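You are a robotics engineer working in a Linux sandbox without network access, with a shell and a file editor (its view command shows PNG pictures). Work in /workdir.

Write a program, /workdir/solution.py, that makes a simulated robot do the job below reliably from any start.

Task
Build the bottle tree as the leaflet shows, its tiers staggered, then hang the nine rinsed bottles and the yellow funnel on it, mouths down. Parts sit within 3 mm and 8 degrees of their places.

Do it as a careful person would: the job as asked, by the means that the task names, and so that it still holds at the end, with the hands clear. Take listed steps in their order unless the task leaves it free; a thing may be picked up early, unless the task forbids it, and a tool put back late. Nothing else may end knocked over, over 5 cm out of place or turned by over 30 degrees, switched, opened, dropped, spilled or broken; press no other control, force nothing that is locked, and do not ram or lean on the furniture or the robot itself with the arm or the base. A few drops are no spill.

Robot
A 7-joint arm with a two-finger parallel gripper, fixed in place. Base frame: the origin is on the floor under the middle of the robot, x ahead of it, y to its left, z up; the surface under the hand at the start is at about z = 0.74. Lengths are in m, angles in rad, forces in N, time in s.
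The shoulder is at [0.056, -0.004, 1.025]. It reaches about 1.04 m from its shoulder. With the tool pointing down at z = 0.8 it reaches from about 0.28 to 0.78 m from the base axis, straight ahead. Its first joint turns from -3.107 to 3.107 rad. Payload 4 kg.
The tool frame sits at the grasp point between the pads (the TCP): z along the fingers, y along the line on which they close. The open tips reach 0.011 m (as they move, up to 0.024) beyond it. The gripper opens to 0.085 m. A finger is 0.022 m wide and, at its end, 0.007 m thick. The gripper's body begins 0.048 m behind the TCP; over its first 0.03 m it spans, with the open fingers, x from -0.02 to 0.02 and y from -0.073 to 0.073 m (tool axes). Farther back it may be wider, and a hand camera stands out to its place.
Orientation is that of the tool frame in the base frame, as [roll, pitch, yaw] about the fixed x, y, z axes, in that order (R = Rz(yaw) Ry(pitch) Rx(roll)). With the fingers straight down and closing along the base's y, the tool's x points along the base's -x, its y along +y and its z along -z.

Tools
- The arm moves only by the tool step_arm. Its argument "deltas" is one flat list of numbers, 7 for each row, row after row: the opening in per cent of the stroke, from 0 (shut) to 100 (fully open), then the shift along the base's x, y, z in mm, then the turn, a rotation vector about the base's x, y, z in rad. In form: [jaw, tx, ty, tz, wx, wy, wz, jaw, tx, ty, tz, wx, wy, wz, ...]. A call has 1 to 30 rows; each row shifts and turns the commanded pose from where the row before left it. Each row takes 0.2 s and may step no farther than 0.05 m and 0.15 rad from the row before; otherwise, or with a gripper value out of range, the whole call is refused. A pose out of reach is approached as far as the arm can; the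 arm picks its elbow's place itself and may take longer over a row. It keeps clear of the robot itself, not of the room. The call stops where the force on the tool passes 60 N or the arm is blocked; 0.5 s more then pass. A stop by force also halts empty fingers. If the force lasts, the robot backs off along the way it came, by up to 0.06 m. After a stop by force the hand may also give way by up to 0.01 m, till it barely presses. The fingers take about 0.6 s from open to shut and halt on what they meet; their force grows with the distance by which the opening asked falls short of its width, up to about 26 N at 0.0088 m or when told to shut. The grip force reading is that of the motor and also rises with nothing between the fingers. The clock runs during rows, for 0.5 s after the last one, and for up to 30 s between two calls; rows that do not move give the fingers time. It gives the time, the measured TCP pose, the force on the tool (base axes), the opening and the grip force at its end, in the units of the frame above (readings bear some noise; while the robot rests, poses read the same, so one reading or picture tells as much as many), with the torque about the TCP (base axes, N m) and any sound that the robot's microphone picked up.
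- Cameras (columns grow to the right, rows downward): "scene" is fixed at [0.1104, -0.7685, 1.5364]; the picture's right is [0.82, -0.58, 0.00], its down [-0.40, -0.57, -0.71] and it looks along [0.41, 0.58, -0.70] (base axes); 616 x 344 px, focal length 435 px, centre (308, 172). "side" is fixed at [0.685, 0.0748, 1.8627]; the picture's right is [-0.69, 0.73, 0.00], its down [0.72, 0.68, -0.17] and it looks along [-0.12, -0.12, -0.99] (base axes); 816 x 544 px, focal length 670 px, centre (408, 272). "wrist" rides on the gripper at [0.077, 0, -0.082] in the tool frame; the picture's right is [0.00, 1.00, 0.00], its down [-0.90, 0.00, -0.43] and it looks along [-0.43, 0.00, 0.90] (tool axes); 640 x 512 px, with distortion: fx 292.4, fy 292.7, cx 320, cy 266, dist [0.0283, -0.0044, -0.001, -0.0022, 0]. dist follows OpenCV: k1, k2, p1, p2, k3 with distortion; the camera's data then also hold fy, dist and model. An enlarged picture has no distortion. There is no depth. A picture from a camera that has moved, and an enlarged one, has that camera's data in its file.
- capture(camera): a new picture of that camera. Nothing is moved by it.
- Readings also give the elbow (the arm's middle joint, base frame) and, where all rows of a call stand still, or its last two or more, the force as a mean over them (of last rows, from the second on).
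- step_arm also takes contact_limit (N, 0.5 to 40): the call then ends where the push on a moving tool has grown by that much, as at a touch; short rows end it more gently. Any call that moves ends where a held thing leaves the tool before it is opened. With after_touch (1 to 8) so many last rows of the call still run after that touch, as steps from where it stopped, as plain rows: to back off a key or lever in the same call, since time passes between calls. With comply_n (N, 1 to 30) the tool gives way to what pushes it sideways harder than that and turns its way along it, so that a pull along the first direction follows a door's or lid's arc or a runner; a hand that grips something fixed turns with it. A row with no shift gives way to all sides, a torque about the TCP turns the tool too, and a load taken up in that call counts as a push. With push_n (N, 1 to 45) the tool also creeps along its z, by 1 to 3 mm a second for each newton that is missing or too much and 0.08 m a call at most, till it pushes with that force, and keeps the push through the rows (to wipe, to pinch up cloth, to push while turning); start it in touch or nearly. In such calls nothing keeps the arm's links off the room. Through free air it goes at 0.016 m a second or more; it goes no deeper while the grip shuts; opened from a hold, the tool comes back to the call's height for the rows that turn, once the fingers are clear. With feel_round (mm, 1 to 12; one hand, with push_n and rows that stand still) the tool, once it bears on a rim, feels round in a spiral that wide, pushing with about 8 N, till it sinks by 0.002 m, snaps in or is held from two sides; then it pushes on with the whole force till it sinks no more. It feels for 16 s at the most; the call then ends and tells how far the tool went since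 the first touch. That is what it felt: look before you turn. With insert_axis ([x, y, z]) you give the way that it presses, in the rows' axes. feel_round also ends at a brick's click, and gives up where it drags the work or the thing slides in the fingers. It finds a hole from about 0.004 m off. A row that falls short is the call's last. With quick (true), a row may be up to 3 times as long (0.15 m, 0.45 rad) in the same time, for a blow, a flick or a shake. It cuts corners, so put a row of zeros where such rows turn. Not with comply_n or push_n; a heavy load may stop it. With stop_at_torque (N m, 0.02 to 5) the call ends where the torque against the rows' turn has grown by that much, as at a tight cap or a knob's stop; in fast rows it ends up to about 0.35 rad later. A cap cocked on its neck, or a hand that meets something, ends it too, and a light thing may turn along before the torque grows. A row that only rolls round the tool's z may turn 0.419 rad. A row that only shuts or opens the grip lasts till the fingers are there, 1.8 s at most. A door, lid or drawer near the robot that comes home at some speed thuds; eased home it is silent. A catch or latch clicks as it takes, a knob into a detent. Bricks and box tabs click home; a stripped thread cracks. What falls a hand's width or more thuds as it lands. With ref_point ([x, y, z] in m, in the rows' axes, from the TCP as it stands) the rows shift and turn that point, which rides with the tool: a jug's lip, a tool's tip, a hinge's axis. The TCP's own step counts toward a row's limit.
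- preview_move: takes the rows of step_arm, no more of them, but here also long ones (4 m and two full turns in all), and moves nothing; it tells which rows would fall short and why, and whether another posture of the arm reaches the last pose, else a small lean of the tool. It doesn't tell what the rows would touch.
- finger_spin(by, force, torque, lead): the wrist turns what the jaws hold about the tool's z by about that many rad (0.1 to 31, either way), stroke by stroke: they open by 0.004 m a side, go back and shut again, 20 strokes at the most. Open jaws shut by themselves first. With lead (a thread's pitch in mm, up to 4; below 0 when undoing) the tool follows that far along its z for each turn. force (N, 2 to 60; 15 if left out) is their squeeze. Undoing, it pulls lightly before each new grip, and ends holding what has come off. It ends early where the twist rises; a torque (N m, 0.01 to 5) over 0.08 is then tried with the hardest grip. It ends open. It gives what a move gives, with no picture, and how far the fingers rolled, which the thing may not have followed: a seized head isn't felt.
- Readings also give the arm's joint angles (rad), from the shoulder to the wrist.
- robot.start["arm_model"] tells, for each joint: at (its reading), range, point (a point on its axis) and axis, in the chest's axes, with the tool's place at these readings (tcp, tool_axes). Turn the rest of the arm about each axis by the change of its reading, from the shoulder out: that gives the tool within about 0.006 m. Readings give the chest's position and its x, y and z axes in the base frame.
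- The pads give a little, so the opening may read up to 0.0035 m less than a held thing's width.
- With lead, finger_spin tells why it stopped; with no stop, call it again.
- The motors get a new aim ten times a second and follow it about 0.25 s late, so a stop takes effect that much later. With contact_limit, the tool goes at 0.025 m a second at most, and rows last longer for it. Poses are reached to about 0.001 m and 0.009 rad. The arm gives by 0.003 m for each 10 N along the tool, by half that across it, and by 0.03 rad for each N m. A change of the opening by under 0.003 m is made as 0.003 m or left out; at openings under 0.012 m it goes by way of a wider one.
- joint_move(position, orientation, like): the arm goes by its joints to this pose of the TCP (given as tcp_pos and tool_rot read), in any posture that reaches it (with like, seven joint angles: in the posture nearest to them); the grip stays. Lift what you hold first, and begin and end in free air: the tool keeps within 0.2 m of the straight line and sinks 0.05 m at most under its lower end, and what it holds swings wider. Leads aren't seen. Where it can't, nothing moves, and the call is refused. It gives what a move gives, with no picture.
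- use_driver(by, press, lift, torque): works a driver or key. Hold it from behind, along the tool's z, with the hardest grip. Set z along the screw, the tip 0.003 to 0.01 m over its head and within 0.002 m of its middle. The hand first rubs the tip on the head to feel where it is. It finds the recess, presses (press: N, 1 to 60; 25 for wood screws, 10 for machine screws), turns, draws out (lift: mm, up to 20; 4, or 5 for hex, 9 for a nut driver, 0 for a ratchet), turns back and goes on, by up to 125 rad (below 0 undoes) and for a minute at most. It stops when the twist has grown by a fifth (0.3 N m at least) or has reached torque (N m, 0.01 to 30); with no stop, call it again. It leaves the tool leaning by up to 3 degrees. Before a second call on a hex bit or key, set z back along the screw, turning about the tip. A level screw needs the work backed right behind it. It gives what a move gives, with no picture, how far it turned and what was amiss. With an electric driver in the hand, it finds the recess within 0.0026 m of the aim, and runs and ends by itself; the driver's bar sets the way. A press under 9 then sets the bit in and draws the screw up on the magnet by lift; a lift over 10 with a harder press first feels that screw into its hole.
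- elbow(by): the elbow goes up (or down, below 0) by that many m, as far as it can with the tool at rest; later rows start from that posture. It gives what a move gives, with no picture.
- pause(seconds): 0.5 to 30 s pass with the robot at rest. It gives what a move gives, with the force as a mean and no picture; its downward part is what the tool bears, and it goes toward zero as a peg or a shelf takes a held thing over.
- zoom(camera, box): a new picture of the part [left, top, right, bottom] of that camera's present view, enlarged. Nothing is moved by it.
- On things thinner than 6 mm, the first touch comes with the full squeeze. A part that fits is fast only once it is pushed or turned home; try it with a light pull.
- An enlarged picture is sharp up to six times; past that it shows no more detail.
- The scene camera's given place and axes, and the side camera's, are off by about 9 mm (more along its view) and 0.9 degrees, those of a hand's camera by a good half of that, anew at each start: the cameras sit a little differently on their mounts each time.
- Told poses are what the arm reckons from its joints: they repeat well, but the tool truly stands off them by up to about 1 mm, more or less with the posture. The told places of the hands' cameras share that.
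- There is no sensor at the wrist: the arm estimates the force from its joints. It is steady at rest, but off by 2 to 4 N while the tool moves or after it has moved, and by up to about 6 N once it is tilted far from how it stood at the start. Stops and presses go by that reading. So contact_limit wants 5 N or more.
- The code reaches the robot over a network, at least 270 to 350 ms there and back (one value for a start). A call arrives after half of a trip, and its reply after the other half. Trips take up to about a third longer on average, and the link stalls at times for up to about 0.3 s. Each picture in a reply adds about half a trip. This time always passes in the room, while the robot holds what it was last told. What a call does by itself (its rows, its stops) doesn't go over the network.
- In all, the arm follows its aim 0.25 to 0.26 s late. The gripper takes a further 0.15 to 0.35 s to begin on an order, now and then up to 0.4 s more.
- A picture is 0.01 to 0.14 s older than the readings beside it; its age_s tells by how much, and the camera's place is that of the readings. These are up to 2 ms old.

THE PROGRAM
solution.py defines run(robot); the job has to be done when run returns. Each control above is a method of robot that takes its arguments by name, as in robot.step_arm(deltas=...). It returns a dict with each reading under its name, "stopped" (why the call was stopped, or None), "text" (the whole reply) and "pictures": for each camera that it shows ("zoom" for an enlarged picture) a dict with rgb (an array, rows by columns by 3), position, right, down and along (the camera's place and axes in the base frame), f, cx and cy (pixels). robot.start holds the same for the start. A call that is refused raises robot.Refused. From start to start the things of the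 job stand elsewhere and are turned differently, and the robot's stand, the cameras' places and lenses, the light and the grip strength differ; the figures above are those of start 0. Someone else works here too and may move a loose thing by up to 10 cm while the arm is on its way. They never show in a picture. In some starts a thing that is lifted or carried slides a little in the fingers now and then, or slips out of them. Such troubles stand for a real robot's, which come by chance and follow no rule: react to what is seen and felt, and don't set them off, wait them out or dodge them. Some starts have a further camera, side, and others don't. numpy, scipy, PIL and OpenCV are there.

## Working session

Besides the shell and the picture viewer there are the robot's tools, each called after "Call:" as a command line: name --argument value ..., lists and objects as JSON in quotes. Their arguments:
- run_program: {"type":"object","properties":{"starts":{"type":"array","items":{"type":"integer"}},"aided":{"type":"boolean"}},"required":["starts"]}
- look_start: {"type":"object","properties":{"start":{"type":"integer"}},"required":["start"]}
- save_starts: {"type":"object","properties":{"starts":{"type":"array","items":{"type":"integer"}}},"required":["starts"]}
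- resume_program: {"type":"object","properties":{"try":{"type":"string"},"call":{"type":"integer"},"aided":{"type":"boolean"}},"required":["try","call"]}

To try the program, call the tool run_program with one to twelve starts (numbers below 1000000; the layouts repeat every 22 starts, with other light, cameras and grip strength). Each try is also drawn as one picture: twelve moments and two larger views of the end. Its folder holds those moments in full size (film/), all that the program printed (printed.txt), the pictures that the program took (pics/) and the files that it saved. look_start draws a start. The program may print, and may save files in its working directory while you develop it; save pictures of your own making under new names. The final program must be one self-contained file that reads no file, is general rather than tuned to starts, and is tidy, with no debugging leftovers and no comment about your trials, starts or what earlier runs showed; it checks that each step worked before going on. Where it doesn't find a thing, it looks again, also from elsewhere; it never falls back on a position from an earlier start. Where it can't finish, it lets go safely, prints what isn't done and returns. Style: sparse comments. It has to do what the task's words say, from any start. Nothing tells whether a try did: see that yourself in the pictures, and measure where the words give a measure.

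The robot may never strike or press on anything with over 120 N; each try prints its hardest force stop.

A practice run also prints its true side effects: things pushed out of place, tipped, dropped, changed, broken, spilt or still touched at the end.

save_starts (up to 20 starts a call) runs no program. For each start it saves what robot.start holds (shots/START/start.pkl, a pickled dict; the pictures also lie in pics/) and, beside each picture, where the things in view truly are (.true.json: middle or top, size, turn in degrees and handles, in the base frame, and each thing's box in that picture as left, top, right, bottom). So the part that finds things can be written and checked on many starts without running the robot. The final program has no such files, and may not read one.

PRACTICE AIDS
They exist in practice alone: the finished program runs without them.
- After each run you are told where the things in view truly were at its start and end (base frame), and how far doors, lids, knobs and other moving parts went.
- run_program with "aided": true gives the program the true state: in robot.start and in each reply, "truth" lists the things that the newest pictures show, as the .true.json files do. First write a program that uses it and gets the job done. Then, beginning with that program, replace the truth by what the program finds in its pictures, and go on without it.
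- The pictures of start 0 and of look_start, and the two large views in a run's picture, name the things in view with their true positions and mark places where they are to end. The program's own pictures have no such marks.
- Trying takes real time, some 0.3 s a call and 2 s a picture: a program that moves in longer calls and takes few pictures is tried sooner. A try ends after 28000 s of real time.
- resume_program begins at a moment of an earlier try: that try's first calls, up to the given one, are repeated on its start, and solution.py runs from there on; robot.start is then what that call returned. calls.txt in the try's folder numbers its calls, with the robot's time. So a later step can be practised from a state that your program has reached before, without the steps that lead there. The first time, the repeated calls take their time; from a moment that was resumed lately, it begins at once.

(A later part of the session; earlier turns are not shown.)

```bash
NO_LOAD = np.zeros((0, 4))
STAND_OFF = 0.066
ALL_ROUND = np.arange(-150, 181, 30) * DEG


class Job:
    def __init__(self, robot):
        self.robot, self.arm = robot, Arm(robot)
        self.plan = self.leaflet = self.held = self.origin = None
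        self.loose, self.tree, self.hung = [], [], {}
        self.checked = False

    def parts(self, *without):
        return [p for p in (*self.loose, *self.tree, *self.hung.values()) if p not in without]

    def room(self, *without, floor=TABLE):
        return Room(floor, [p.beads for p in self.parts(*without)], self.leaflet)

    def strain(self, room, poses, width, load=NO_LOAD):
        """How awkward each pose is (10 or more if it will not do), and its posture."""
        flat = poses.reshape(-1, 4, 4)
        q, slack = self.arm.joints.solve(flat)
        clear = self.arm.clearance(room, flat, q, width, load)
        cost = sum(np.maximum(1 - x, 0) ** 2 + 10 * (x < 0) for x in (clear / 0.02, slack / 0.3))
        return cost.reshape(poses.shape[:-2]), q.reshape(poses.shape[:-2] + (7,))

    def detour(self, q):
        return 0.07 * np.abs(q - self.arm.q).max(-1)

    def face(self, target, distance, lean=0.2, ways=(0,), sides=ALL_ROUND, ahead=15 * DEG):
        """Points the camera down at the target, from the handiest of several poses."""
        arm, room = self.arm, self.room(floor=TABLE + 0.04)
        out, extra = heading(target - arm.joints.shoulder), np.array([0, -0.15, 0.2, 0.45, 0.8])
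        poses = np.array([[aimed(target, distance, (lean + more) * level(out + way) - UP, level(out + side), ahead)
                           for way in ways for side in sides] for more in extra])
        arm.jaw = 100.0
        cost, q = self.strain(room, poses, 0.085)
        cost += 1.5 * np.abs(extra)[:, None] + self.detour(q)
        if cost.min() >= 10:
            raise Trouble("a place cannot be looked at")
        arm.travel(poses.reshape(-1, 4, 4)[cost.argmin()], room)

    def look(self, target, distance, radius=None, **how):
        self.face(target, distance, **how)
        return self.arm.snap(target if radius else None, radius)

    # ---- finding things

    def survey(self):
        self.loose, self.tree, self.arm.mount[:] = [], [], 0
        scene = View(self.robot.start["pictures"]["scene"])
        dish = Plan([scene], TABLE + 0.02).largest("red", 0.05, 0.08)
        middle = heading(self.arm.T[:3, 3] if dish is None else dish)
        views = []
        for a in middle + np.array([0.5, 0, -0.5]) * np.copysign(1, wrap(heading(self.arm.T[:3, 3]) - middle)):
            T = aimed(0.72 * level(a) + TABLE * UP, 0.62, 0.45 * level(a) - UP, level(a), 20 * DEG)
            self.arm.travel(T, Room(TABLE + 0.2, leaflet=self.leaflet))
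            views.append(self.arm.snap())
        dish = self.spot_dish(views)
        self.leaflet = Plan(views, TABLE + 0.003).find_leaflet(dish)
        self.tree = [Part("dish", pose(dish))]
        self.measure_tree(views, self.arm.mount)
        self.leaflet = Plan(views, TABLE + 0.003).find_leaflet(dish)
        plan = Plan(views, TABLE, self.leaflet)
        mat = plan.largest("pale", 0.12, 0.15)
        self.plan = plan
        for view in views:
            self.take_stock(view)
        if mat is not None:
            self.find_bottles(mat)

    def spot_dish(self, views):
        dish = Plan(views, TABLE + 0.02, self.leaflet).largest("red", 0.07, 0.12)
        if dish is None:
            raise Trouble("the dish is not to be seen")
        return dish - 0.02 * UP

    def move_tree(self, T):
        move = T @ inv(self.tree[0].T)
        for part in (*self.tree, *self.hung.values()):
            part.T = move @ part.T

    def measure_tree(self, wide=(), mount=None):
        """Fits the tree to pictures from three sides; with a mount, the hand camera's error too."""
        dish, height = self.tree[0], self.tree[-1].T[2, 3] - TABLE
        far = [self.look(dish.middle, distance + height, 0.135, sides=[side]) for side, distance in ((0, 0.38), (1.4, 0.27), (-1.4, 0.3))]
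        reds = [cv2.GaussianBlur(100 * v.colours["red"].astype(np.float32), (0, 0), 1.5) for v in far]
        self.move_tree(refine(far, RIM, dish.T, [0.02, 0.02, 0, 0, 0, 0], [20, 15, 10, 5, 2], mount=mount, images=reds)[0])
        near = [self.look(self.tree[-1].middle, 0.16 + height, 0.045 + height / 2, lean=0.2 + height, ways=[side * height * 2],
                          sides=[side], ahead=18 * DEG) for side in (-1.7, 0, 1.7)]
        model = placed(shape(self.tree), inv(dish.T))
        fits = [refine(near, model, dish.T @ S, [0.003, 0.003, 0, 0, 0, 0.15], [3, 2, 1, 1]) for S in spins(range(-24, 36, 12))]
        views = [*wide, *far, *near]
        T, _ = refine(views, model, max(fits, key=lambda f: f[1])[0], [0.005, 0.005, 0, 0, 0, 0.1], [3, 2, 1.5, 1, 1], mount=mount)
        self.move_tree(T)
        shares = [refine([view], model, T, np.zeros(6), [2])[1] for view in views if view.shows(dish.middle[None])[0]]
        say("tree", np.round(shares, 2), T[:3, 3], heading(T[:3, 0]) / DEG, self.arm.mount * 1000)
        if min(shares) < 0.3:
            raise Trouble("the tree did not stay where it was")
        return near

    def find_tree(self):
        """Finds the tree anew, and strikes off what does not sit on it."""
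        dish = self.tree[0]
        self.move_tree(shifted(dish.T, self.spot_dish([self.look(dish.middle, 0.52)]) - dish.T[:3, 3]))
        views = self.measure_tree()
        while len(self.tree) > 1:
            top, blockers = self.tree[-1], shape(self.tree[:-1])
            fits = [refine(views, MODEL[top.kind], shifted(top.T, z * UP), [0.004, 0.004, 0.004, 0.1, 0.1, 0.1],
                           [5, 3, 2, 1, 1], blockers=blockers) for z in (0, 0.007, 0.014)]
            T, share = max(fits, key=lambda f: f[1])
            say("top", top.kind, np.round(np.array(gap(top.T, T)).ravel() * 1000, 1), share)
            if share > 0.35 and self.is_seated(top, T):
                break
            self.tree.pop()
            self.hung = {peg: bottle for peg, bottle in self.hung.items() if peg[0] < len(self.tree)}
            if share > 0.35:
                self.loose.append(Part(top.kind, T, -5))
                break
            self.search(top.kind, top.middle)

    def is_seated(self, part, T):
        loose = 2 if part.kind == "funnel" else 1
        return norm(T[:3, 3] - part.T[:3, 3]) < 0.004 * loose and slant(T[:3, 2]) < 6 * DEG * loose

    def add(self, part):
        self.loose = [p for p in self.loose if not overlap(p, part)] + [part]

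    def take_stock(self, view):
        """Has a close look at every patch of colour that the known parts do not explain."""
        for colour, near in patches(view, self.plan, self.parts()):
            known = self.parts()
            if norm(near[:2]) > 1.05 or any(norm((p.middle - near)[:2]) < 0.6 * SIZE[p.kind] for p in known):
                continue
            close = self.look(near + 0.03 * UP, 0.3, 0.11 if colour == "red" else 0.08, lean=0.55, ways=np.arange(-2, 3) * 45 * DEG)
            part, score = identify(close, colour, near, known)
            say("stock", colour, near, part and (part.kind, part.T[:3, 3], round(slant(part.T[:3, 2]) / DEG)), round(score, 2))
            if score > 0.3:
                self.add(part)

    def find_bottles(self, spot):
        middle = np.r_[spot[:2], TABLE + MAT + BOTTLE_RADIUS]
        self.face(middle, 0.46, lean=0.0)
        tiles = [self.arm.snap(middle + 0.11 * self.arm.T[:3, :3] @ [x, y, 0], 0.135) for x in (-1, 1) for y in (-1, 1)]
        view = overhead(tiles, middle, 0.25)
        leaflet = behind_leaflet(view, self.leaflet).astype(np.float32)
        found = lying_bottles(view, middle, 0.23)
        say("bottles", np.round([s for _, s in found], 2))
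        for bottle, score in found:
            uv = view.pixel(bottle.beads[:, :3])
            if score > 0.2 and self.plan.covers(bottle.middle) and not sample(leaflet, uv).any() \
                    and not any(overlap(bottle, p) for p in self.parts() if p.kind != "bottle" or p not in self.loose):
                bare = sample(view.colours["blue"].astype(np.float32), view.pixel(bottle.middle + lattice(0.03, 0.01, *np.eye(3)[:2])))
                self.add(Part("bottle", shifted(bottle.T, -MAT * UP * (bare.mean() > 0.5)), 20 * max(0, 0.3 - score)))

    def search(self, kind, hint):
        """Looks for one more part of this kind: round the hint, then all over the table."""
        spots = self.plan.X[::80, ::80][self.plan.top[::80, ::80]]
        spots = spots[(norm(spots[:, :2]) < 0.9) & (self.room(*self.parts(), floor=0).clearance(spheres_at(spots, 0)[:, None]) > 0.06)]
        count, seen = self.count(kind), np.full((1, 3), 9.0)
        for spot in [np.r_[hint[:2], TABLE], *spots[np.argsort(norm(spots - hint))]]:
            if self.count(kind) > count:
                return
            if norm(seen - spot).min() > 0.12:
                seen = np.vstack([seen, spot])
                try:
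                    self.find_bottles(spot) if kind == "bottle" else self.take_stock(self.look(spot, 0.5))
                except Trouble as trouble:
                    print("While searching:", trouble)

    def count(self, kind):
        return sum(p.kind == kind and p.doubt < 1 for p in self.loose)

    # ---- taking a thing and letting go

    def sight(self, part):
        """Measures a loose part anew and tells how far it stood off."""
        view = self.arm.snap(part.middle, SIZE[part.kind])
        if part.kind == "bottle":
            turned = Part("bottle", about(part.middle, np.pi * UP) @ part.T)
            T, score = max((fit_lying(view, p, 0.03, 0.008) for p in (part, turned)), key=lambda f: f[1])
        else:
            T, score = fit_standing(view, part, 0.012, shape(self.parts(part)))
        off = part.off(T)
        say("sight", part.kind, round(off * 1000, 1), round(score, 2))
        if score < (0.25 if part.kind == "bottle" else 0.35):
            return np.inf
        part.T = T
        return off

    def fetch(self, kind, later):
        """Takes a part of this kind, by a grip that also suits its place; later rates the grips for that."""
        holds, costs = grips(kind)
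        costs = costs + later(holds)
        for _ in range(5):
            if not any(p.kind == kind for p in self.loose):
                self.search(kind, self.tree[0].middle)
            plans = []
            for part in [p for p in self.loose if p.kind == kind]:
                poses = part.T @ holds
                cost, q = self.strain(self.room(part), np.array([poses, backed(poses, 0.07)]), GRIP_WIDTH[kind] + 0.02)
                cost = costs + cost.sum(0) + self.detour(q[1])
                if cost.min() < 10:
                    plans.append((cost.min() + part.doubt, part, holds[cost.argmin()]))
            if not plans:
                raise Trouble(f"there is no {kind} that can be taken")
            cost, part, hold = min(plans, key=lambda p: p[0])
            say("plan", kind, round(cost, 2))
            if self.grasp(part, hold):
                return
        raise Trouble(f"a {kind} could not be taken")

    def grasp(self, part, hold):
        arm, width = self.arm, GRIP_WIDTH[part.kind]
        arm.jaw = (width + 0.02) / 0.00085
        arm.travel(backed(part.T @ hold, 0.07), self.room())
        off = self.sight(part)
        if off < 0.015:
            goal = part.T @ hold
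            arrived = arm.line(backed(goal, 0.03)) and arm.line(goal, 0.01, contact_limit=8)
            off = self.sight(part)
            if (arrived or norm(gap(arm.T, goal)[0]) < 0.003) and off < 0.005:
                arm.set_jaw(0)
                say("grip", arm.width)
                if abs(arm.width - width) < 0.005:
                    self.lift(part)
                    return True
                arm.set_jaw(width + 0.02)
            arm.line(backed(goal, 0.07))
        part.doubt += 0.3
        if off == np.inf:
            self.loose.remove(part)
            if part.doubt < 1.3:
                self.search(part.kind, part.middle)
        return False

    def lift(self, part):
        arm = self.arm
        self.loose.remove(part)
        if part.doubt >= 0:
            self.origin = part.T
        self.held = Part(part.kind, shifted(inv(arm.T) @ part.T, [0, -(inv(arm.T) @ np.r_[part.middle, 1])[1], 0]))
        arm.load = self.held.beads
        if not arm.line(shifted(arm.aim, 0.05 * (UP if part.doubt < 0 else unit(2 * UP - arm.aim[:3, 2])))):
            raise Trouble(arm.stopped or "the arm did not rise")

    def is_held(self):
        return self.arm.width > GRIP_WIDTH[self.held.kind] - 0.006

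    def sight_held(self, view):
        """Measures how the part lies in the fingers now."""
        part = Part(self.held.kind, self.arm.T @ self.held.T)
        T, score = fit_held(view, part, self.arm.T)
        say("held", part.kind, np.round(np.array(gap(part.T, T)).ravel() @ np.kron(np.eye(2), self.arm.T[:3, :3]) * 1000, 1), round(score, 2))
        if not self.is_held() or score < 0.3:
            raise Trouble(f"the {part.kind} is not in the fingers as it was")
        if part.kind != "bottle" or part.off(T) > 0.0025:
            self.held.T = inv(self.arm.T) @ T
            self.arm.load = self.held.beads

    def sight_tree(self, view, part, blockers):
        T, share = refine([view], MODEL[part.kind], part.T, [0.002, 0.002, 0.0003, 0, 0, 0.03], [3, 2, 1, 1], blockers=blockers)
        say("target", part.kind, np.round(np.array(gap(part.T, T)).ravel() * 1000, 1), round(share, 2))
        if share < 0.35:
            raise Trouble("the tree is not where it was")
        part.T = T

    def release(self, retreat):
        self.arm.set_jaw(GRIP_WIDTH[self.held.kind] + 0.018)
        self.held, self.arm.load = None, NO_LOAD
        self.arm.line(backed(self.arm.aim, retreat))

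    def put_back(self):
        arm, kind = self.arm, self.held.kind
        places = self.origin @ spins(range(0, 360, SYMMETRY[kind]))
        goals = places @ inv(self.held.T)
        cost, q = self.strain(self.room(), np.array([goals, shifted(goals, 0.05 * UP)]), GRIP_WIDTH[kind] + 0.018)
        k = (cost.sum(0) + self.detour(q[1])).argmin()
        arm.travel(shifted(goals[k], 0.05 * UP), self.room())
        arm.line(shifted(goals[k], 0.001 * UP), 0.005, contact_limit=6)
        self.loose.append(Part(kind, places[k]))
        self.release(0.07)

    def free_hand(self):
        """Puts back what is held; if it has fallen, looks where it went."""
        if self.held and self.is_held():
            self.put_back()
        elif self.held:
            kind, below = self.held.kind, self.arm.T[:3, 3]
            self.release(0.03)
            self.search(kind, below)

    # ---- building

    def seat_poses(self, kind):
        below = self.tree[-1]
        yaws = np.arange(0, 360, 30 if kind == "funnel" else 60)
        if kind == "tier":
            away = heading(below.T[:3, 3] - self.arm.joints.shoulder)
            turn = below.kind == "tier" or abs(wrap(heading(below.T[:3, 0]) - away, 120 * DEG)) < 30 * DEG
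            yaws = yaws[int(turn)::2]
        return shifted(below.T, SEAT[below.kind] * UP) @ spins(yaws)

    def hover(self, kind, goal):
        return shifted(goal, UP * (0.085 if kind == "funnel" else 0.04) - 0.045 * unit(goal[..., :3, 0] * [1, 1, 0]))

    def seat_strain(self, kind, goals):
        poses = np.array([goals, self.hover(kind, goals), backed(goals, 0.07)])
        cost, q = self.strain(self.room() if kind == "tier" else self.room(self.tree[-1]), poses, GRIP_WIDTH[kind] + 0.018)
        return cost.sum(0), q[1]

    def stack(self, kind):
        arm, below = self.arm, self.tree[-1]
        self.fetch(kind, lambda holds: self.seat_strain(kind, self.seat_poses(kind)[:, None] @ holds)[0].min(0))
        places = inv(below.T) @ self.seat_poses(kind)
        goals = below.T @ places @ inv(self.held.T)
        cost, q = self.seat_strain(kind, goals)
        k = (cost + self.detour(q)).argmin()
        for _ in range(3):
            arm.travel(self.hover(kind, goals[k]), self.room())
            view = arm.snap((apply(arm.T, self.held.T[None, :3, 3])[0] + below.middle) / 2 + 0.01 * UP, 0.075)
            self.sight_held(view)
            self.sight_tree(view, below, placed(self.held.model, arm.T))
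            place = below.T @ places[k]
            if self.lower(place @ inv(self.held.T), 0.07 if kind == "funnel" else 0.024):
                self.release(0.07)
                self.tree.append(Part(kind, place))
                return self.check_top()
        raise Trouble(f"the {kind} does not go on")

    def lower(self, goal, above):
        """Brings the held part over its post and down till it bears. False if it is not home by then."""
        arm = self.arm
        over = shifted(goal, max(above, arm.aim[2, 3] - goal[2, 3]) * UP)
        if not arm.run([*between(arm.aim, over, 0.02), *between(over, shifted(goal, above * UP), 0.02), shifted(goal, above * UP)]):
            raise Trouble(arm.stopped or "the arm did not get there")
        arm.line(shifted(goal, -0.003 * UP), 0.005, contact_limit=7)
        say("seat", np.round(gap(goal, arm.T)[0] * 1000, 1), arm.force, (arm.stopped or "")[:50])
        if arm.T[2, 3] - goal[2, 3] < 0.009 or not self.is_held():
            return True
        arm.line(over)
        return False

    def check_top(self):
        top = self.tree[-1]
        view = self.arm.snap(top.middle, 0.08)
        T, share = refine([view], MODEL[top.kind], top.T, [0.003, 0.003, 0.003, 0.02, 0.02, 0.05], [3, 2, 1, 1])
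        say("after", np.round(np.array(gap(top.T, T)).ravel() * 1000, 1), round(share, 2))
        if share < 0.4 or not self.is_seated(top, T):
            raise Trouble(f"the {top.kind} is not seen in its place")
        top.T = frame([*T[:2, 3], top.T[2, 3]], UP, T[:3, 0])

    # ---- hanging

    def peg(self, n, k):
        return self.tree[n].T @ PEGS[k] @ pose(COLLAR * UP)

    def hang_strain(self, peg, goals):
        poses = np.array([goals, shifted(goals, STAND_OFF * peg[:3, 2]), backed(goals, 0.05)])
        cost, q = self.strain(self.room(), poses, GRIP_WIDTH["bottle"] + 0.016)
        return cost.sum(0), q[1]

    def hang(self, n, k):
        arm, peg, rolls = self.arm, self.peg(n, k), spins(range(0, 360, 15))
        self.fetch("bottle", lambda holds: self.hang_strain(peg, (peg @ rolls)[:, None] @ holds)[0].min(0))
        goals = peg @ rolls @ inv(self.held.T)
        cost, q = self.hang_strain(peg, goals)
        i = (cost + self.detour(q)).argmin()
        say("hang", n, k, "roll", i * 15, "cost", round(cost[i], 2))
        arm.travel(shifted(goals[i], STAND_OFF * peg[:3, 2]), self.room())
        for _ in range(3):
            self.sight_tree(arm.snap(peg[:3, 3] + 0.01 * peg[:3, 2], 0.06), self.tree[n], shape(p for p in self.tree if p is not self.tree[n]))
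            self.sight_held(arm.snap(apply(arm.T, self.held.middle[None])[0], 0.066))
            peg = self.peg(n, k)
            if self.thread(peg @ rolls[i] @ inv(self.held.T), peg[:3, 2]):
                self.release(0.05)
                return self.check_bottle(n, k)
        raise Trouble("a bottle does not go on its peg")

    def thread(self, goal, axis):
        """Slides the held bottle down a peg. False if it is not nearly home by then."""
        arm = self.arm
        if not arm.run([*between(arm.aim, shifted(goal, 0.058 * axis), 0.02), shifted(goal, 0.058 * axis)]):
            raise Trouble(arm.stopped or "the arm did not get there")
        arm.line(shifted(goal, 0.003 * axis), 0.005, contact_limit=7)
        short = gap(goal, arm.T)[0] @ axis
        say("on", round(short * 1000, 1), arm.force, (arm.stopped or "")[:50])
        if short < 0.012 or not self.is_held():
            return True
        arm.line(shifted(goal, STAND_OFF * axis), 0.01)
        return False

    def sagging(self, n, k):
        return Part("bottle", self.peg(n, k) @ pose(w=[0, SAG, 0]))

    def check_bottle(self, n, k):
        peg = self.peg(n, k)
        bottle = self.hung[n, k] = self.sagging(n, k)
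        T, score = fit_hung(self.arm.snap(bottle.middle, 0.075), bottle, peg, shape(self.tree))
        short = (T[:3, 3] - peg[:3, 3]) @ peg[:3, 2]
        say("hung", round(short * 1000, 1), round(score, 2))
        if score < 0.28 or short > 0.005:
            self.check_bottles([(n, k)])

    def check_bottles(self, pegs):
        """Looks at these pegs from several sides; a bottle that is missing from one is sought."""
        middle = self.tree[3].middle + 0.02 * UP
        for way in (0, -70 * DEG, 70 * DEG):
            if pegs:
                view = self.look(middle, 0.36, 0.15, lean=0.6, ways=[way])
                fits = {key: fit_hung(view, self.sagging(*key), self.peg(*key), shape(self.tree)) for key in pegs}
                say("check", {key: (round(f[1], 2), round(norm(f[0][:3, 3] - self.peg(*key)[:3, 3]) * 1000)) for key, f in fits.items()})
                pegs = [key for key, (T, score) in fits.items() if score < 0.28 or norm(T[:3, 3] - self.peg(*key)[:3, 3]) > 0.006]
        for key in pegs:
            count = self.count("bottle")
            self.search("bottle", self.hung[key].middle)
            if self.count("bottle") > count:
                del self.hung[key]
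            else:
                print("A bottle is not seen properly on its peg.")

    # ---- the whole of it

    def free_pegs(self):
        """The empty pegs from the lowest tier up; on a tier, those that point away from the robot first."""
        away = unit(self.tree[0].T[:3, 3] * [1, 1, 0])
        pegs = [(n, k) for n in TIERS for k in range(3) if (n, k) not in self.hung]
        return sorted(pegs, key=lambda key: (key[0], -self.peg(*key)[:3, 2] @ away))

    def step(self):
        """Does the next thing that the leaflet asks for."""
        if self.plan is None:
            self.survey()
        elif len(self.tree) < len(ORDER) - 1:
            self.stack(ORDER[len(self.tree)])
        elif self.free_pegs():
            self.hang(*self.free_pegs()[0])
        elif len(self.tree) < len(ORDER):
            self.stack("funnel")
        else:
            self.check_bottles(list(self.hung))
            self.checked = not self.free_pegs()

    def work(self):
        failures = 0
        for _ in range(60):
            if self.checked or failures > 4:
                return
            try:
                if failures and self.plan:
                    self.free_hand()
                    self.find_tree()
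                self.step()
                failures = 0
            except (Trouble, self.robot.Refused) as trouble:
                print("Trying again:", trouble)
                failures += 1

    def finish(self):
        if self.checked:
            return print("The tree is built; the nine bottles and the funnel hang on it.")
        try:
            if self.held and self.is_held():
                self.put_back()
        except (Trouble, self.robot.Refused) as trouble:
            print("The held part could not be put back:", trouble)
        self.arm.line(shifted(self.arm.aim, 0.05 * UP), contact_limit=8)
        print("Not done:", ", ".join([*ORDER[max(1, len(self.tree)):], f"{9 - len(self.hung)} bottles"]))


def run(robot):
    job = Job(robot)
    job.work()
    job.finish()
E
cat > dev/log.py <<'E'


import pickle,sys,time,traceback
np.set_printoptions(precision=4,suppress=True,linewidth=170)
LOG=[]; NOTES=open('notes.txt','w'); CUR={}
def say(*a): print(f"[{len(LOG)-1} {CUR.get('t','')}]",*a,file=NOTES,flush=True)
_print=print
def print(*a,**k):
    _print(*a,**k)
    if 'file' not in k: say('PRINT',*a)
class Tap:
    def __init__(s,robot): s.r=robot
    def __getattr__(s,n):
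        a=getattr(s.r,n)
        if n in('start','Refused'): return a
        def f(**k):
            r=a(**k); CUR['t']=r.get('time_s'); CUR['n']=CUR.get('n',0)+1
            if r.get('truth') is not None: CUR['truth']=r['truth']
            if 'sound' in r['text'] or (r.get('stopped') and 'as much as was asked' not in r['stopped']): print('!! call',CUR['n'],(r.get('stopped') or '')[:60],[l for l in r['text'].split('\n') if l.split(':')[0] in('time_s','tcp_pos','width') or 'sound' in l])
            return r
        return f
def run(robot):
    j=Job(Tap(robot)); snap=j.arm.snap
    def tapped(*a,**k):
        v=snap(*a,**k); f=sys._getframe(1); tag=[]
        while f and f.f_code.co_name!='step' and f.f_code.co_name!='work': tag.append(f.f_code.co_name); f=f.f_back
        d={a:b for a,b in v.__dict__.items() if a not in('tone','rgb')}; d['png']=cv2.imencode('.png',v.rgb)[1]
        LOG.append(dict(tag=' '.join(tag),view=d,truth=CUR.get('truth'),T=j.arm.T,width=j.arm.width,mount=j.arm.mount.copy(),target=a,leaflet=j.leaflet,call=CUR['n'],
          held=j.held and (j.held.kind,j.held.T),tree=[(p.kind,p.T) for p in j.tree],loose=[(p.kind,p.T) for p in j.loose],hung={k:p.T for k,p in j.hung.items()}))
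        return v
    j.arm.snap=tapped
    try: j.work(); j.finish()
    except Exception: print(traceback.format_exc())
    finally: print('time',CUR['t'],'cpu',round(time.process_time())); pickle.dump(LOG,open('log.pkl','wb'))
E
cat > mk.sh <<'E'
cd /workdir; cat src/*.py dev/log.py > solution.py; python3 -m pyflakes solution.py 2>/dev/null; python3 -c "import ast;ast.parse(open('solution.py').read())"
E
sh mk.sh
python3 - <<'E'
s=open('/workdir/lib.py').read()
s=s.replace("v.__dict__.update(d); v.tone","v.__dict__.update(d); v.rgb=cv2.imdecode(d['png'],1) if 'png' in d else d['rgb']; v.tone")
s=s.replace("if e['tag']=='survey':","if 'survey' in e['tag']:")
s+="\ndef say(*a): print(*a)\n"
open('/workdir/lib.py','w').write(s)
E
cat > t_parts.py <<'E'
exec(open('lib.py').read())
for r in RUNS:
    L=load(r); tr=[]
    for e in L[:3]:
        tr+=[p for p in true_parts(e['truth']) if all(norm(p.middle-o.middle)>0.01 for o in tr)]
    dish=[p for p in tr if p.kind=='dish'][0]
    views=[e['v'] for e in L[:3]]
    if r in('010_start1','010_start6'): continue
    t=time.time()
    d=Plan(views,0.76).largest('red',0.07,0.12)
    lf=Plan(views,0.743).find_leaflet(d); plan=Plan(views,0.74,lf)
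    print(r,(d-dish.middle).round(3),lf is not None,'mat',(plan.largest('pale',.12,.15)-np.mean([p.middle for p in tr if p.kind=='bottle'],0)).round(3),round(time.time()-t,1))
    for v in views:
        out=[]
        for c,near in patches(v,plan,[dish]):
            b=min(tr,key=lambda b:norm((b.middle-near)[:2])); dd=norm((b.middle-near)[:2])
            out.append(f"{c}:{b.kind if dd<0.05 else 'X'}({dd*1000:.0f})")
        print('   ',*out)
E
python3 t_parts.py
```

```text
009_start0 [-0.    -0.003  0.   ] True mat [ 0.011  0.009 -0.024] 0.6
    red:tier(18) red:tier(27) pale:spacer(7) pale:spacer(9)
    red:tier(3) red:tier(11) red:tier(2) yellow:X(126) pale:spacer(1) pale:spacer(3) pale:spike(11)
    red:tier(7) red:tier(13) red:tier(2) yellow:X(136) pale:spacer(4) pale:spacer(0) pale:spike(2)
010_start2 [ 0.    -0.002  0.   ] True mat [ 0.013  0.007 -0.024] 0.6
    red:tier(11) red:tier(12) red:tier(10) pale:spacer(6) pale:spike(7)
    red:tier(6) red:tier(1) red:tier(7) yellow:X(151) pale:spacer(1) pale:spike(4) pale:spacer(2) pale:X(73)
    red:tier(6) red:tier(2) red:tier(13) yellow:X(155) pale:spacer(2) pale:spike(1)
010_start3 [ 0.    -0.005  0.   ] True mat [ 0.015  0.007 -0.024] 0.6
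    red:tier(5) red:tier(7) red:tier(5) yellow:X(142) pale:spike(2)
    red:tier(10) red:tier(3) red:tier(17) red:X(50) yellow:X(151) pale:spike(2) pale:spacer(1) pale:spacer(3)
    red:tier(16) red:tier(11) pale:spike(6) pale:spacer(4) pale:spacer(18)
010_start4 [ 0.003 -0.001  0.   ] True mat [ 0.016  0.007 -0.024] 0.5
    red:tier(7) red:tier(3) red:tier(4) yellow:X(162) pale:spacer(2) pale:spacer(3) pale:spike(1)
    red:tier(9) red:tier(9) red:tier(5) yellow:X(151) pale:spacer(2) pale:spacer(1) pale:spike(3)
    red:tier(4) red:tier(27) pale:spacer(6) pale:spacer(6) pale:spike(7)
010_start5 [ 0.001 -0.002  0.   ] True mat [ 0.012  0.01  -0.024] 0.6
    red:tier(4) red:tier(6) red:tier(1) yellow:X(144) pale:spacer(5) pale:spike(1) pale:spacer(6)
    red:tier(4) red:tier(3) red:tier(8) yellow:X(153) pale:spike(1) pale:spacer(1) pale:spacer(3)
    red:tier(3) red:tier(9) pale:spike(6) pale:spacer(3) pale:spacer(4)
011_start10 [-0.    -0.003  0.   ] True mat [ 0.013  0.009 -0.024] 0.6
    red:tier(7) red:tier(2) red:tier(2) yellow:X(168) pale:spacer(2) pale:spike(8)
    red:tier(9) red:tier(3) red:tier(3) red:X(54) yellow:X(160) pale:spike(1) pale:spacer(3) pale:spacer(1)
    red:tier(8) red:tier(15) red:X(54) pale:spike(1) pale:spacer(7)
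011_start12 [-0.001 -0.005  0.   ] True mat [ 0.011  0.009 -0.024] 0.6
    red:tier(6) red:tier(2) red:tier(10) red:tier(38) red:tier(38) yellow:X(206) pale:spike(3) pale:spacer(6) pale:spacer(14)
    red:tier(4) red:tier(11) red:tier(21) red:tier(32) red:tier(41) yellow:X(199) pale:spacer(2) pale:spacer(0) pale:spike(5) pale:bottle(40)
    red:tier(7) red:tier(24) red:tier(31) red:tier(48) red:tier(44)
011_start7 [-0.    -0.003  0.   ] True mat [ 0.015  0.008 -0.024] 0.6
    red:tier(7) red:tier(8) pale:spike(7) pale:spacer(3)
    red:tier(4) red:tier(8) red:tier(5) yellow:X(139) pale:spacer(1) pale:spacer(0) pale:spike(2)
    red:tier(8) red:tier(3) red:tier(2) yellow:X(138) pale:spike(1) pale:spacer(8)
```

Call:
run_program --starts '[1,3,7,12]' --aided true

```text
start 1: the program ran to its end; ended at 660 s after 292 calls; force stops 0; side effects: none; picture: runs/012_start1/film.png
truly, at the start (base frame, m): drip dish middle [0.648, -0.289, 0.757], turned 90.0 degrees; white spacer middle [0.489, -0.218, 0.76], turned -134.0 degrees; peg tier middle [0.398, -0.507, 0.776], turned -92.0 degrees; rinsed bottle middle [0.42, -0.018, 0.763], turned -171.0 degrees; rinsed bottle middle [0.396, 0.12, 0.763], turned -171.0 degrees; rinsed bottle middle [0.488, -0.006, 0.763], turned -171.0 degrees; peg tier middle [0.468, -0.712, 0.776], turned 116.0 degrees; rinsed bottle middle [0.463, 0.132, 0.763], turned -171.0 degrees; rinsed bottle middle [0.556, 0.006, 0.763], turned -171.0 degrees; rinsed bottle middle [0.531, 0.144, 0.763], turned -171.0 degrees; peg tier middle [0.56, -0.532, 0.776], turned -79.0 degrees; rinsed bottle middle [0.624, 0.018, 0.763], turned -171.0 degrees; rinsed bottle middle [0.599, 0.156, 0.763], turned -171.0 degrees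; rinsed bottle middle [0.692, 0.03, 0.763], turned -171.0 degrees; white spacer middle [0.382, -0.219, 0.76], turned 74.0 degrees; top spike middle [0.378, -0.337, 0.778], turned -158.0 degrees
truly, at the end (base frame, m): drip dish middle [0.648, -0.289, 0.757], turned 90.0 degrees; white spacer middle [0.648, -0.289, 0.778], turned -151.0 degrees; peg tier middle [0.648, -0.306, 0.818], turned -92.0 degrees; rinsed bottle middle [0.652, -0.212, 0.9], turned 62.0 degrees; rinsed bottle middle [0.718, -0.252, 0.851], turned -62.0 degrees; rinsed bottle middle [0.581, -0.325, 0.899], turned -68.0 degrees; peg tier middle [0.634, -0.279, 0.912], turned 148.0 degrees; rinsed bottle middle [0.715, -0.331, 0.898], turned 11.0 degrees; rinsed bottle middle [0.556, 0.006, 0.763], turned -171.0 degrees; rinsed bottle middle [0.582, -0.247, 0.851], turned -103.0 degrees; peg tier middle [0.664, -0.298, 0.865], turned -32.0 degrees; rinsed bottle middle [0.624, 0.018, 0.763], turned -171.0 degrees; rinsed bottle middle [0.647, -0.367, 0.851], turned 18.0 degrees; rinsed bottle middle [0.692, 0.03, 0.763], turned -171.0 degrees; white spacer middle [0.649, -0.289, 0.943], turned -33.0 degrees; top spike middle [0.649, -0.289, 0.985], turned -33.0 degrees
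Trying again: the tree is not where it was
Trying again: the tree is not where it was
Trying again: the dish is not to be seen
Trying again: there is no bottle that can be taken
Trying again: the dish is not to be seen
Trying again: the dish is not to be seen
Trying again: the dish is not to be seen
Trying again: the dish is not to be seen
Not done: funnel, 3 bottles
time 659.3 cpu 74

start 3: the program ran to its end; ended at 600 s after 300 calls; force stops 0; side effects: none; picture: runs/012_start3/film.png
truly, at the start (base frame, m): drip dish middle [0.63, -0.163, 0.757], turned 99.0 degrees; white spacer middle [0.422, -0.036, 0.76], turned -78.0 degrees; peg tier middle [0.478, -0.412, 0.776], turned -90.0 degrees; rinsed bottle middle [0.438, 0.105, 0.763], turned 176.0 degrees; rinsed bottle middle [0.446, 0.245, 0.763], turned 176.0 degrees; rinsed bottle middle [0.506, 0.101, 0.763], turned 176.0 degrees; peg tier middle [0.444, -0.594, 0.776], turned -69.0 degrees; rinsed bottle middle [0.515, 0.241, 0.763], turned 176.0 degrees; rinsed bottle middle [0.575, 0.097, 0.763], turned 176.0 degrees; rinsed bottle middle [0.584, 0.237, 0.763], turned 176.0 degrees; peg tier middle [0.702, -0.398, 0.776], turned -98.0 degrees; rinsed bottle middle [0.644, 0.093, 0.763], turned 176.0 degrees; rinsed bottle middle [0.653, 0.233, 0.763], turned 176.0 degrees; rinsed bottle middle [0.713, 0.089, 0.763], turned 176.0 degrees; white spacer middle [0.413, -0.104, 0.76], turned -39.0 degrees; top spike middle [0.455, -0.296, 0.778], turned 173.0 degrees
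truly, at the end (base frame, m): drip dish middle [0.63, -0.163, 0.757], turned 99.0 degrees; white spacer middle [0.63, -0.163, 0.943], turned -145.0 degrees; peg tier middle [0.632, -0.181, 0.818], turned -82.0 degrees; rinsed bottle middle [0.558, -0.135, 0.852], turned -84.0 degrees; rinsed bottle middle [0.64, -0.24, 0.852], turned 46.0 degrees; rinsed bottle middle [0.701, -0.195, 0.898], turned 20.0 degrees; peg tier middle [0.646, -0.17, 0.865], turned -23.0 degrees; rinsed bottle middle [0.691, -0.115, 0.851], turned -52.0 degrees; rinsed bottle middle [0.62, -0.087, 0.899], turned 82.0 degrees; rinsed bottle middle [0.567, -0.21, 0.898], turned -74.0 degrees; peg tier middle [0.631, -0.18, 0.912], turned -85.0 degrees; rinsed bottle middle [0.636, -0.24, 0.946], turned -11.0 degrees; rinsed bottle middle [0.694, -0.119, 0.945], turned 35.0 degrees; rinsed bottle middle [0.56, -0.129, 0.946], turned -69.0 degrees; white spacer middle [0.63, -0.163, 0.778], turned -81.0 degrees; top spike middle [0.63, -0.163, 0.985], turned 155.0 degrees
The tree is built; the nine bottles and the funnel hang on it.
time None cpu 46

start 7: the program ran to its end; ended at 393 s after 204 calls; force stops 0; side effects: none; picture: runs/012_start7/film.png
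truly, at the start (base frame, m): drip dish middle [0.631, -0.161, 0.757], turned -99.0 degrees; white spacer middle [0.452, -0.065, 0.76], turned -29.0 degrees; peg tier middle [0.483, -0.434, 0.776], turned -124.0 degrees; rinsed bottle middle [0.486, 0.13, 0.763], turned 176.0 degrees; rinsed bottle middle [0.495, 0.27, 0.763], turned 176.0 degrees; rinsed bottle middle [0.554, 0.126, 0.763], turned 176.0 degrees; peg tier middle [0.505, -0.636, 0.776], turned -106.0 degrees; rinsed bottle middle [0.563, 0.266, 0.763], turned 176.0 degrees; rinsed bottle middle [0.623, 0.122, 0.763], turned 176.0 degrees; rinsed bottle middle [0.632, 0.261, 0.763], turned 176.0 degrees; peg tier middle [0.66, -0.418, 0.776], turned -104.0 degrees; rinsed bottle middle [0.692, 0.117, 0.763], turned 176.0 degrees; rinsed bottle middle [0.701, 0.257, 0.763], turned 176.0 degrees; rinsed bottle middle [0.761, 0.113, 0.763], turned 176.0 degrees; white spacer middle [0.427, -0.137, 0.76], turned 178.0 degrees; top spike middle [0.444, -0.217, 0.778], turned 136.0 degrees
truly, at the end (base frame, m): drip dish middle [0.63, -0.162, 0.757], turned -99.0 degrees; white spacer middle [0.63, -0.161, 0.778], turned -39.0 degrees; peg tier middle [0.627, -0.178, 0.818], turned -100.0 degrees; rinsed bottle middle [0.69, -0.21, 0.9], turned 22.0 degrees; rinsed bottle middle [0.704, -0.134, 0.851], turned -70.0 degrees; rinsed bottle middle [0.571, -0.113, 0.853], turned -93.0 degrees; peg tier middle [0.627, -0.178, 0.912], turned -100.0 degrees; rinsed bottle middle [0.563, 0.266, 0.763], turned 176.0 degrees; rinsed bottle middle [0.617, -0.238, 0.851], turned 37.0 degrees; rinsed bottle middle [0.632, 0.261, 0.763], turned 176.0 degrees; peg tier middle [0.643, -0.172, 0.865], turned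 -40.0 degrees; rinsed bottle middle [0.692, 0.117, 0.763], turned 176.0 degrees; rinsed bottle middle [0.701, 0.257, 0.763], turned 176.0 degrees; rinsed bottle middle [0.761, 0.113, 0.763], turned 176.0 degrees; white spacer middle [0.63, -0.162, 0.943], turned -160.0 degrees; top spike middle [0.63, -0.162, 0.985], turned -161.0 degrees
Trying again: there is no bottle that can be taken
Trying again: the dish is not to be seen
Trying again: the dish is not to be seen
Trying again: the dish is not to be seen
Trying again: the dish is not to be seen
Not done: funnel, 5 bottles
time 393.1 cpu 31

start 12: the program ran to its end; ended at 523 s after 270 calls; force stops 0; side effects: none; picture: runs/012_start12/film.png
truly, at the start (base frame, m): drip dish middle [0.617, -0.119, 0.757], turned 85.0 degrees; white spacer middle [0.443, -0.113, 0.76], turned 22.0 degrees; peg tier middle [0.481, -0.371, 0.776], turned 101.0 degrees; rinsed bottle middle [0.381, 0.101, 0.763], turned -177.0 degrees; rinsed bottle middle [0.371, 0.241, 0.763], turned -177.0 degrees; rinsed bottle middle [0.45, 0.106, 0.763], turned -177.0 degrees; peg tier middle [0.449, -0.644, 0.776], turned -60.0 degrees; rinsed bottle middle [0.44, 0.246, 0.763], turned -177.0 degrees; rinsed bottle middle [0.518, 0.111, 0.763], turned -177.0 degrees; rinsed bottle middle [0.509, 0.251, 0.763], turned -177.0 degrees; peg tier middle [0.665, -0.375, 0.776], turned 89.0 degrees; rinsed bottle middle [0.587, 0.116, 0.763], turned -177.0 degrees; rinsed bottle middle [0.578, 0.255, 0.763], turned -177.0 degrees; rinsed bottle middle [0.656, 0.121, 0.763], turned -177.0 degrees; white spacer middle [0.356, -0.166, 0.76], turned 58.0 degrees; top spike middle [0.341, -0.251, 0.778], turned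 -35.0 degrees
truly, at the end (base frame, m): drip dish middle [0.617, -0.119, 0.757], turned 86.0 degrees; white spacer middle [0.617, -0.119, 0.778], turned 27.0 degrees; peg tier middle [0.602, -0.11, 0.818], turned 149.0 degrees; rinsed bottle middle [0.686, -0.082, 0.851], turned -61.0 degrees; rinsed bottle middle [0.55, -0.078, 0.851], turned -102.0 degrees; rinsed bottle middle [0.615, -0.198, 0.851], turned 18.0 degrees; peg tier middle [0.632, -0.111, 0.912], turned 26.0 degrees; rinsed bottle middle [0.683, -0.162, 0.898], turned 38.0 degrees; rinsed bottle middle [0.547, -0.155, 0.898], turned -82.0 degrees; rinsed bottle middle [0.621, -0.041, 0.898], turned 87.0 degrees; peg tier middle [0.618, -0.102, 0.865], turned 87.0 degrees; rinsed bottle middle [0.612, -0.197, 0.946], turned -24.0 degrees; rinsed bottle middle [0.578, 0.255, 0.763], turned -176.0 degrees; rinsed bottle middle [0.688, -0.085, 0.945], turned 26.0 degrees; white spacer middle [0.617, -0.119, 0.943], turned 26.0 degrees; top spike middle [0.616, -0.119, 0.985], turned -34.0 degrees
Trying again: there is no bottle that can be taken
Trying again: the dish is not to be seen
Trying again: the dish is not to be seen
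Trying again: the dish is not to be seen
Trying again: the dish is not to be seen
Not done: funnel, 1 bottles
time 523.0 cpu 43
```

```bash
cd /workdir && cat runs/012_start1/notes.txt | cut -c1-210
```

```text
[8 None] tree [0.77 0.8  0.77 0.96 0.97 0.95 0.57 0.44 0.73] [ 0.6492 -0.288   0.74  ] -29.737018746798014 [ 6.0781  1.8511  4.2982 -7.6666 -0.8308  5.545 ]
[9 None] stock red [ 0.5553 -0.5116  0.74  ] ('tier', array([ 0.558 , -0.5142,  0.7422]), 0) 0.82
[10 None] stock red [ 0.4015 -0.4832  0.74  ] ('tier', array([ 0.4004, -0.4888,  0.7418]), 0) 0.85
[11 None] stock pale [ 0.3811 -0.3281  0.74  ] ('spike', array([ 0.3793, -0.3374,  0.7406]), 0) 0.82
[12 None] stock pale [ 0.4892 -0.2115  0.74  ] ('spacer', array([ 0.4889, -0.218 ,  0.7407]), 0) 0.77
[13 None] stock red [ 0.4839 -0.7311  0.74  ] ('tier', array([ 0.4779, -0.7267,  0.7418]), 0) 0.84
[14 None] stock yellow [ 0.7371 -0.6319  0.74  ] ('funnel', array([ 0.7524, -0.6502,  0.7427]), 0) 0.68
[15 None] stock pale [ 0.3827 -0.2181  0.74  ] ('spacer', array([ 0.3824, -0.2187,  0.7405]), 0) 0.88
[19 None] bottles [0.47 0.44 0.4  0.4  0.36 0.36 0.33 0.33 0.29 0.25 0.25 0.22 0.21]
[19 None] plan spacer 0.05
[20 None] sight spacer 0.4 0.78
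[21 None] sight spacer 0.4 0.82
[21 98.1] grip 0.0199
[22 None] held spacer [-0.8 -0.2  0.4  2.1  0.7 -1.1] 0.79
[22 None] target dish [-0.2  0.2  0.5  0.   0.   3.2] 0.94
[22 107.2] seat [ 0.2 -0.5 -0.2] [-1.3  3.9  4.1] 
[23 None] after [ 0.4 -0.9  0.7  1.3  1.1 -3.5] 0.8
[23 None] plan tier 0.03
[24 None] sight tier 0.9 0.84
[25 None] sight tier 0.6 0.78
[25 123.0] grip 0.0199
[26 None] held tier [ 0.1  0.4 -0.1 -2.8 -2.3 -0.6] 0.81
[26 None] target spacer [-0.3  0.7  0.2  0.  -0.   7. ] 0.9
[26 134.1] seat [-0.1 -0.1  0.4] [1.  1.6 0.5] stopped in row 6: the force on the tool changed by
[27 None] after [ 0.3 -0.4  1.   0.8 -2.2 -1. ] 0.84
[27 None] plan tier 0.15
[28 None] sight tier 0.8 0.85
[29 None] sight tier 0.7 0.8
[29 147.9] grip 0.0199
[30 None] held tier [ 0.3  0.4  0.2  0.  -3.2  0.6] 0.77
[30 None] target tier [ 0.2  0.3  0.3  0.  -0.   0.8] 0.83
[30 158.8] seat [ 0.8 -0.5  0. ] [-0.9  1.6  3.2] 
[31 None] after [ 0.7 -0.3  0.5 -0.3 -1.3 -4.2] 0.82
[31 None] plan tier 0.28
[32 None] sight tier 0.7 0.86
[33 None] sight tier 0.9 0.86
[33 173.9] grip 0.0199
[34 None] held tier [ 0.1  0.2 -0.8 -3.  -1.8  3.9] 0.79
[34 None] target tier [-0.   0.3  0.1 -0.  -0.   2.8] 0.81
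[34 185.6] seat [0.9 0.4 0.7] [-1.3  1.5  3.7] 
[35 None] after [ 0.4  0.2  0.7 -0.2 -1.7 -3.4] 0.84
[35 None] plan spacer 0.17
[36 None] sight spacer 0.3 0.86
[37 None] sight spacer 0.3 0.83
[37 200.5] grip 0.0199
[38 None] held spacer [-0.6 -0.2 -0.5 -0.6  1.2  3.6] 0.78
[38 None] target tier [-0.4 -0.1  0.2 -0.  -0.  -2.5] 0.86
[38 212.6] seat [ 0.6  0.  -0.6] [-0.3  3.6  2.3] 
[39 None] after [-0.   0.4 -0.5  0.1 -0.7 -8.9] 0.84
[39 None] plan spike 0.32
[40 None] sight spike 0.5 0.85
[41 None] sight spike 0.6 0.85
[41 226.2] grip 0.036
[42 None] held spike [ 0.1 -0.1 -0.3  1.9 -3.9  1. ] 0.85
[42 None] target spacer [ 0.5 -0.3  0.  -0.   0.  -1.2] 0.9
[42 238.5] seat [ 0.1 -0.7 -0.5] [1.4 3.  3.4] 
[43 None] after [ 0.5 -0.8  0.2  3.  -5.7 27.7] 0.76
[43 None] plan bottle 0.46
[44 None] sight bottle 1.5 0.42
[45 None] sight bottle 0.6 0.46
[45 255.1] grip 0.0374
[45 256.6] hang 2 0 roll 90 cost 0.04
[46 None] target tier [ 1.3  0.3 -0.1 -0.   0.  -1.1] 0.81
[47 None] held bottle [-0.5 -0.6  0.5 -0.   0.  -0. ] 0.48
[47 272.3] on 3.4 [ 1.9  1.6 -0.2] 
[48 None] hung 1.0 0.47
[48 None] plan bottle 0.6
[49 None] sight bottle 1.0 0.42
[50 None] sight bottle 0.6 0.46
[50 295.2] grip 0.0374
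[50 296.8] hang 2 2 roll 285 cost 0.0
[51 None] target tier [-1.4  0.3 -0.1 -0.  -0.  -7. ] 0.84
[52 None] held bottle [ 0.9  1.1 -1.8  0.  30.  -0. ] 0.46
[52 312.8] on 2.8 [1.1 2.4 0. ] 
[53 None] hung 0.5 0.51
[53 None] plan bottle 0.43
[54 None] sight bottle 1.1 0.47
[55 None] sight bottle 0.6 0.49
[55 334.2] grip 0.0374
[55 335.8] hang 2 1 roll 300 cost 0.0
[56 None] target tier [ 0.5  0.5 -0.  -0.  -0.  -3. ] 0.82
[57 None] held bottle [ 0.3  1.   0.1 -5.8 10.   8.2] 0.58
[57 348.1] on 2.8 [1.3 1.9 1.7] 
[58 None] hung 0.5 0.59
[58 None] plan bottle 0.66
[59 None] sight bottle 1.1 0.42
[60 None] sight bottle 0.4 0.44
[60 366.0] grip 0.0374
[60 367.6] hang 3 2 roll 225 cost 0.07
[61 None] target tier [ 0.1 -0.   0.   0.   0.   0.1] 0.29
[61 None] PRINT Trying again: the tree is not where it was
[68 None] tree [0.55 0.55 0.54 0.65 0.75 0.67] [ 0.6482 -0.2878  0.74  ] -31.62173540617305 [ 6.0781  1.8511  4.2982 -7.6666 -0.8308  5.545 ]
[68 None] top spike [  0.6   0.1  -1.1  -2.5  -5.4 -31.6] 0.8086486486486486
[68 None] plan bottle 0.73
[69 None] sight bottle 5.0 0.43
[70 None] sight bottle 0.6 0.47
[70 456.4] grip 0.0371
[70 457.9] hang 3 2 roll 225 cost 0.04
[71 None] target tier [0. 0. 0. 0. 0. 0.] 0.0
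[71 None] PRINT Trying again: the tree is not where it was
[72 None] PRINT Trying again: the dish is not to be seen
[79 None] tree [0.54 0.56 0.56 0.58 0.74 0.72] [ 0.6481 -0.2877  0.74  ] -31.615483369912916 [ 6.0781  1.8511  4.2982 -7.6666 -0.8308  5.545 ]
[79 None] top spike [  0.5   0.2  -0.8  -2.6  -6.  -32.6] 0.8002171552660152
[79 None] plan bottle 0.73
[80 None] sight bottle 1.4 0.41
[81 None] sight bottle 0.0 0.47
[81 555.4] grip 0.0367
[81 556.9] hang 3 2 roll 225 cost 0.08
[82 None] target tier [ 0.4 -0.1 -0.   0.   0.   2.7] 1.0
[83 None] held bottle [ -0.1   0.5   1.   -1.9 -10.    9.8] 0.45
[83 569.7] on 3.6 [0.5 1.7 1. ] 
[84 None] hung 1.5 0.47
[84 None] plan bottle 0.47
[85 None] sight bottle 1.9 0.44
[86 None] sight bottle 0.8 0.45
[86 590.5] grip 0.0374
[86 591.9] hang 3 0 roll 150 cost 0.0
[87 None] target tier [-0.2  1.3  0.  -0.   0.  -3.6] 0.75
[88 None] held bottle [ 0.8 -0.   0.6 -0.  10.  -0. ] 0.54
[88 601.8] on 3.4 [-0.8  2.9 -0.6] 
[89 None] hung 1.0 0.54
[89 None] plan bottle 0.43
[90 None] sight bottle 1.5 0.43
[91 None] sight bottle 0.6 0.46
[91 618.0] grip 0.0374
[91 619.5] hang 3 1 roll 255 cost 0.02
[92 None] target tier [-0.1 -0.  -0.  -0.  -0.   1.3] 0.79
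[93 None] held bottle [0.  0.3 0.  0.  0.  0. ] 0.57
[93 634.7] on 3.8 [0.7 2.1 2.2] 
[94 None] hung 0.5 0.51
[94 None] plan bottle 2.54
[95 None] sight bottle 99.3 0.11
[95 None] PRINT Trying again: there is no bottle that can be taken
[96 None] PRINT Trying again: the dish is not to be seen
[97 None] PRINT Trying again: the dish is not to be seen
[98 None] PRINT Trying again: the dish is not to be seen
[99 None] PRINT Trying again: the dish is not to be seen
[99 659.3] PRINT Not done: funnel, 3 bottles
[99 659.3] PRINT time 659.3 cpu 74
```

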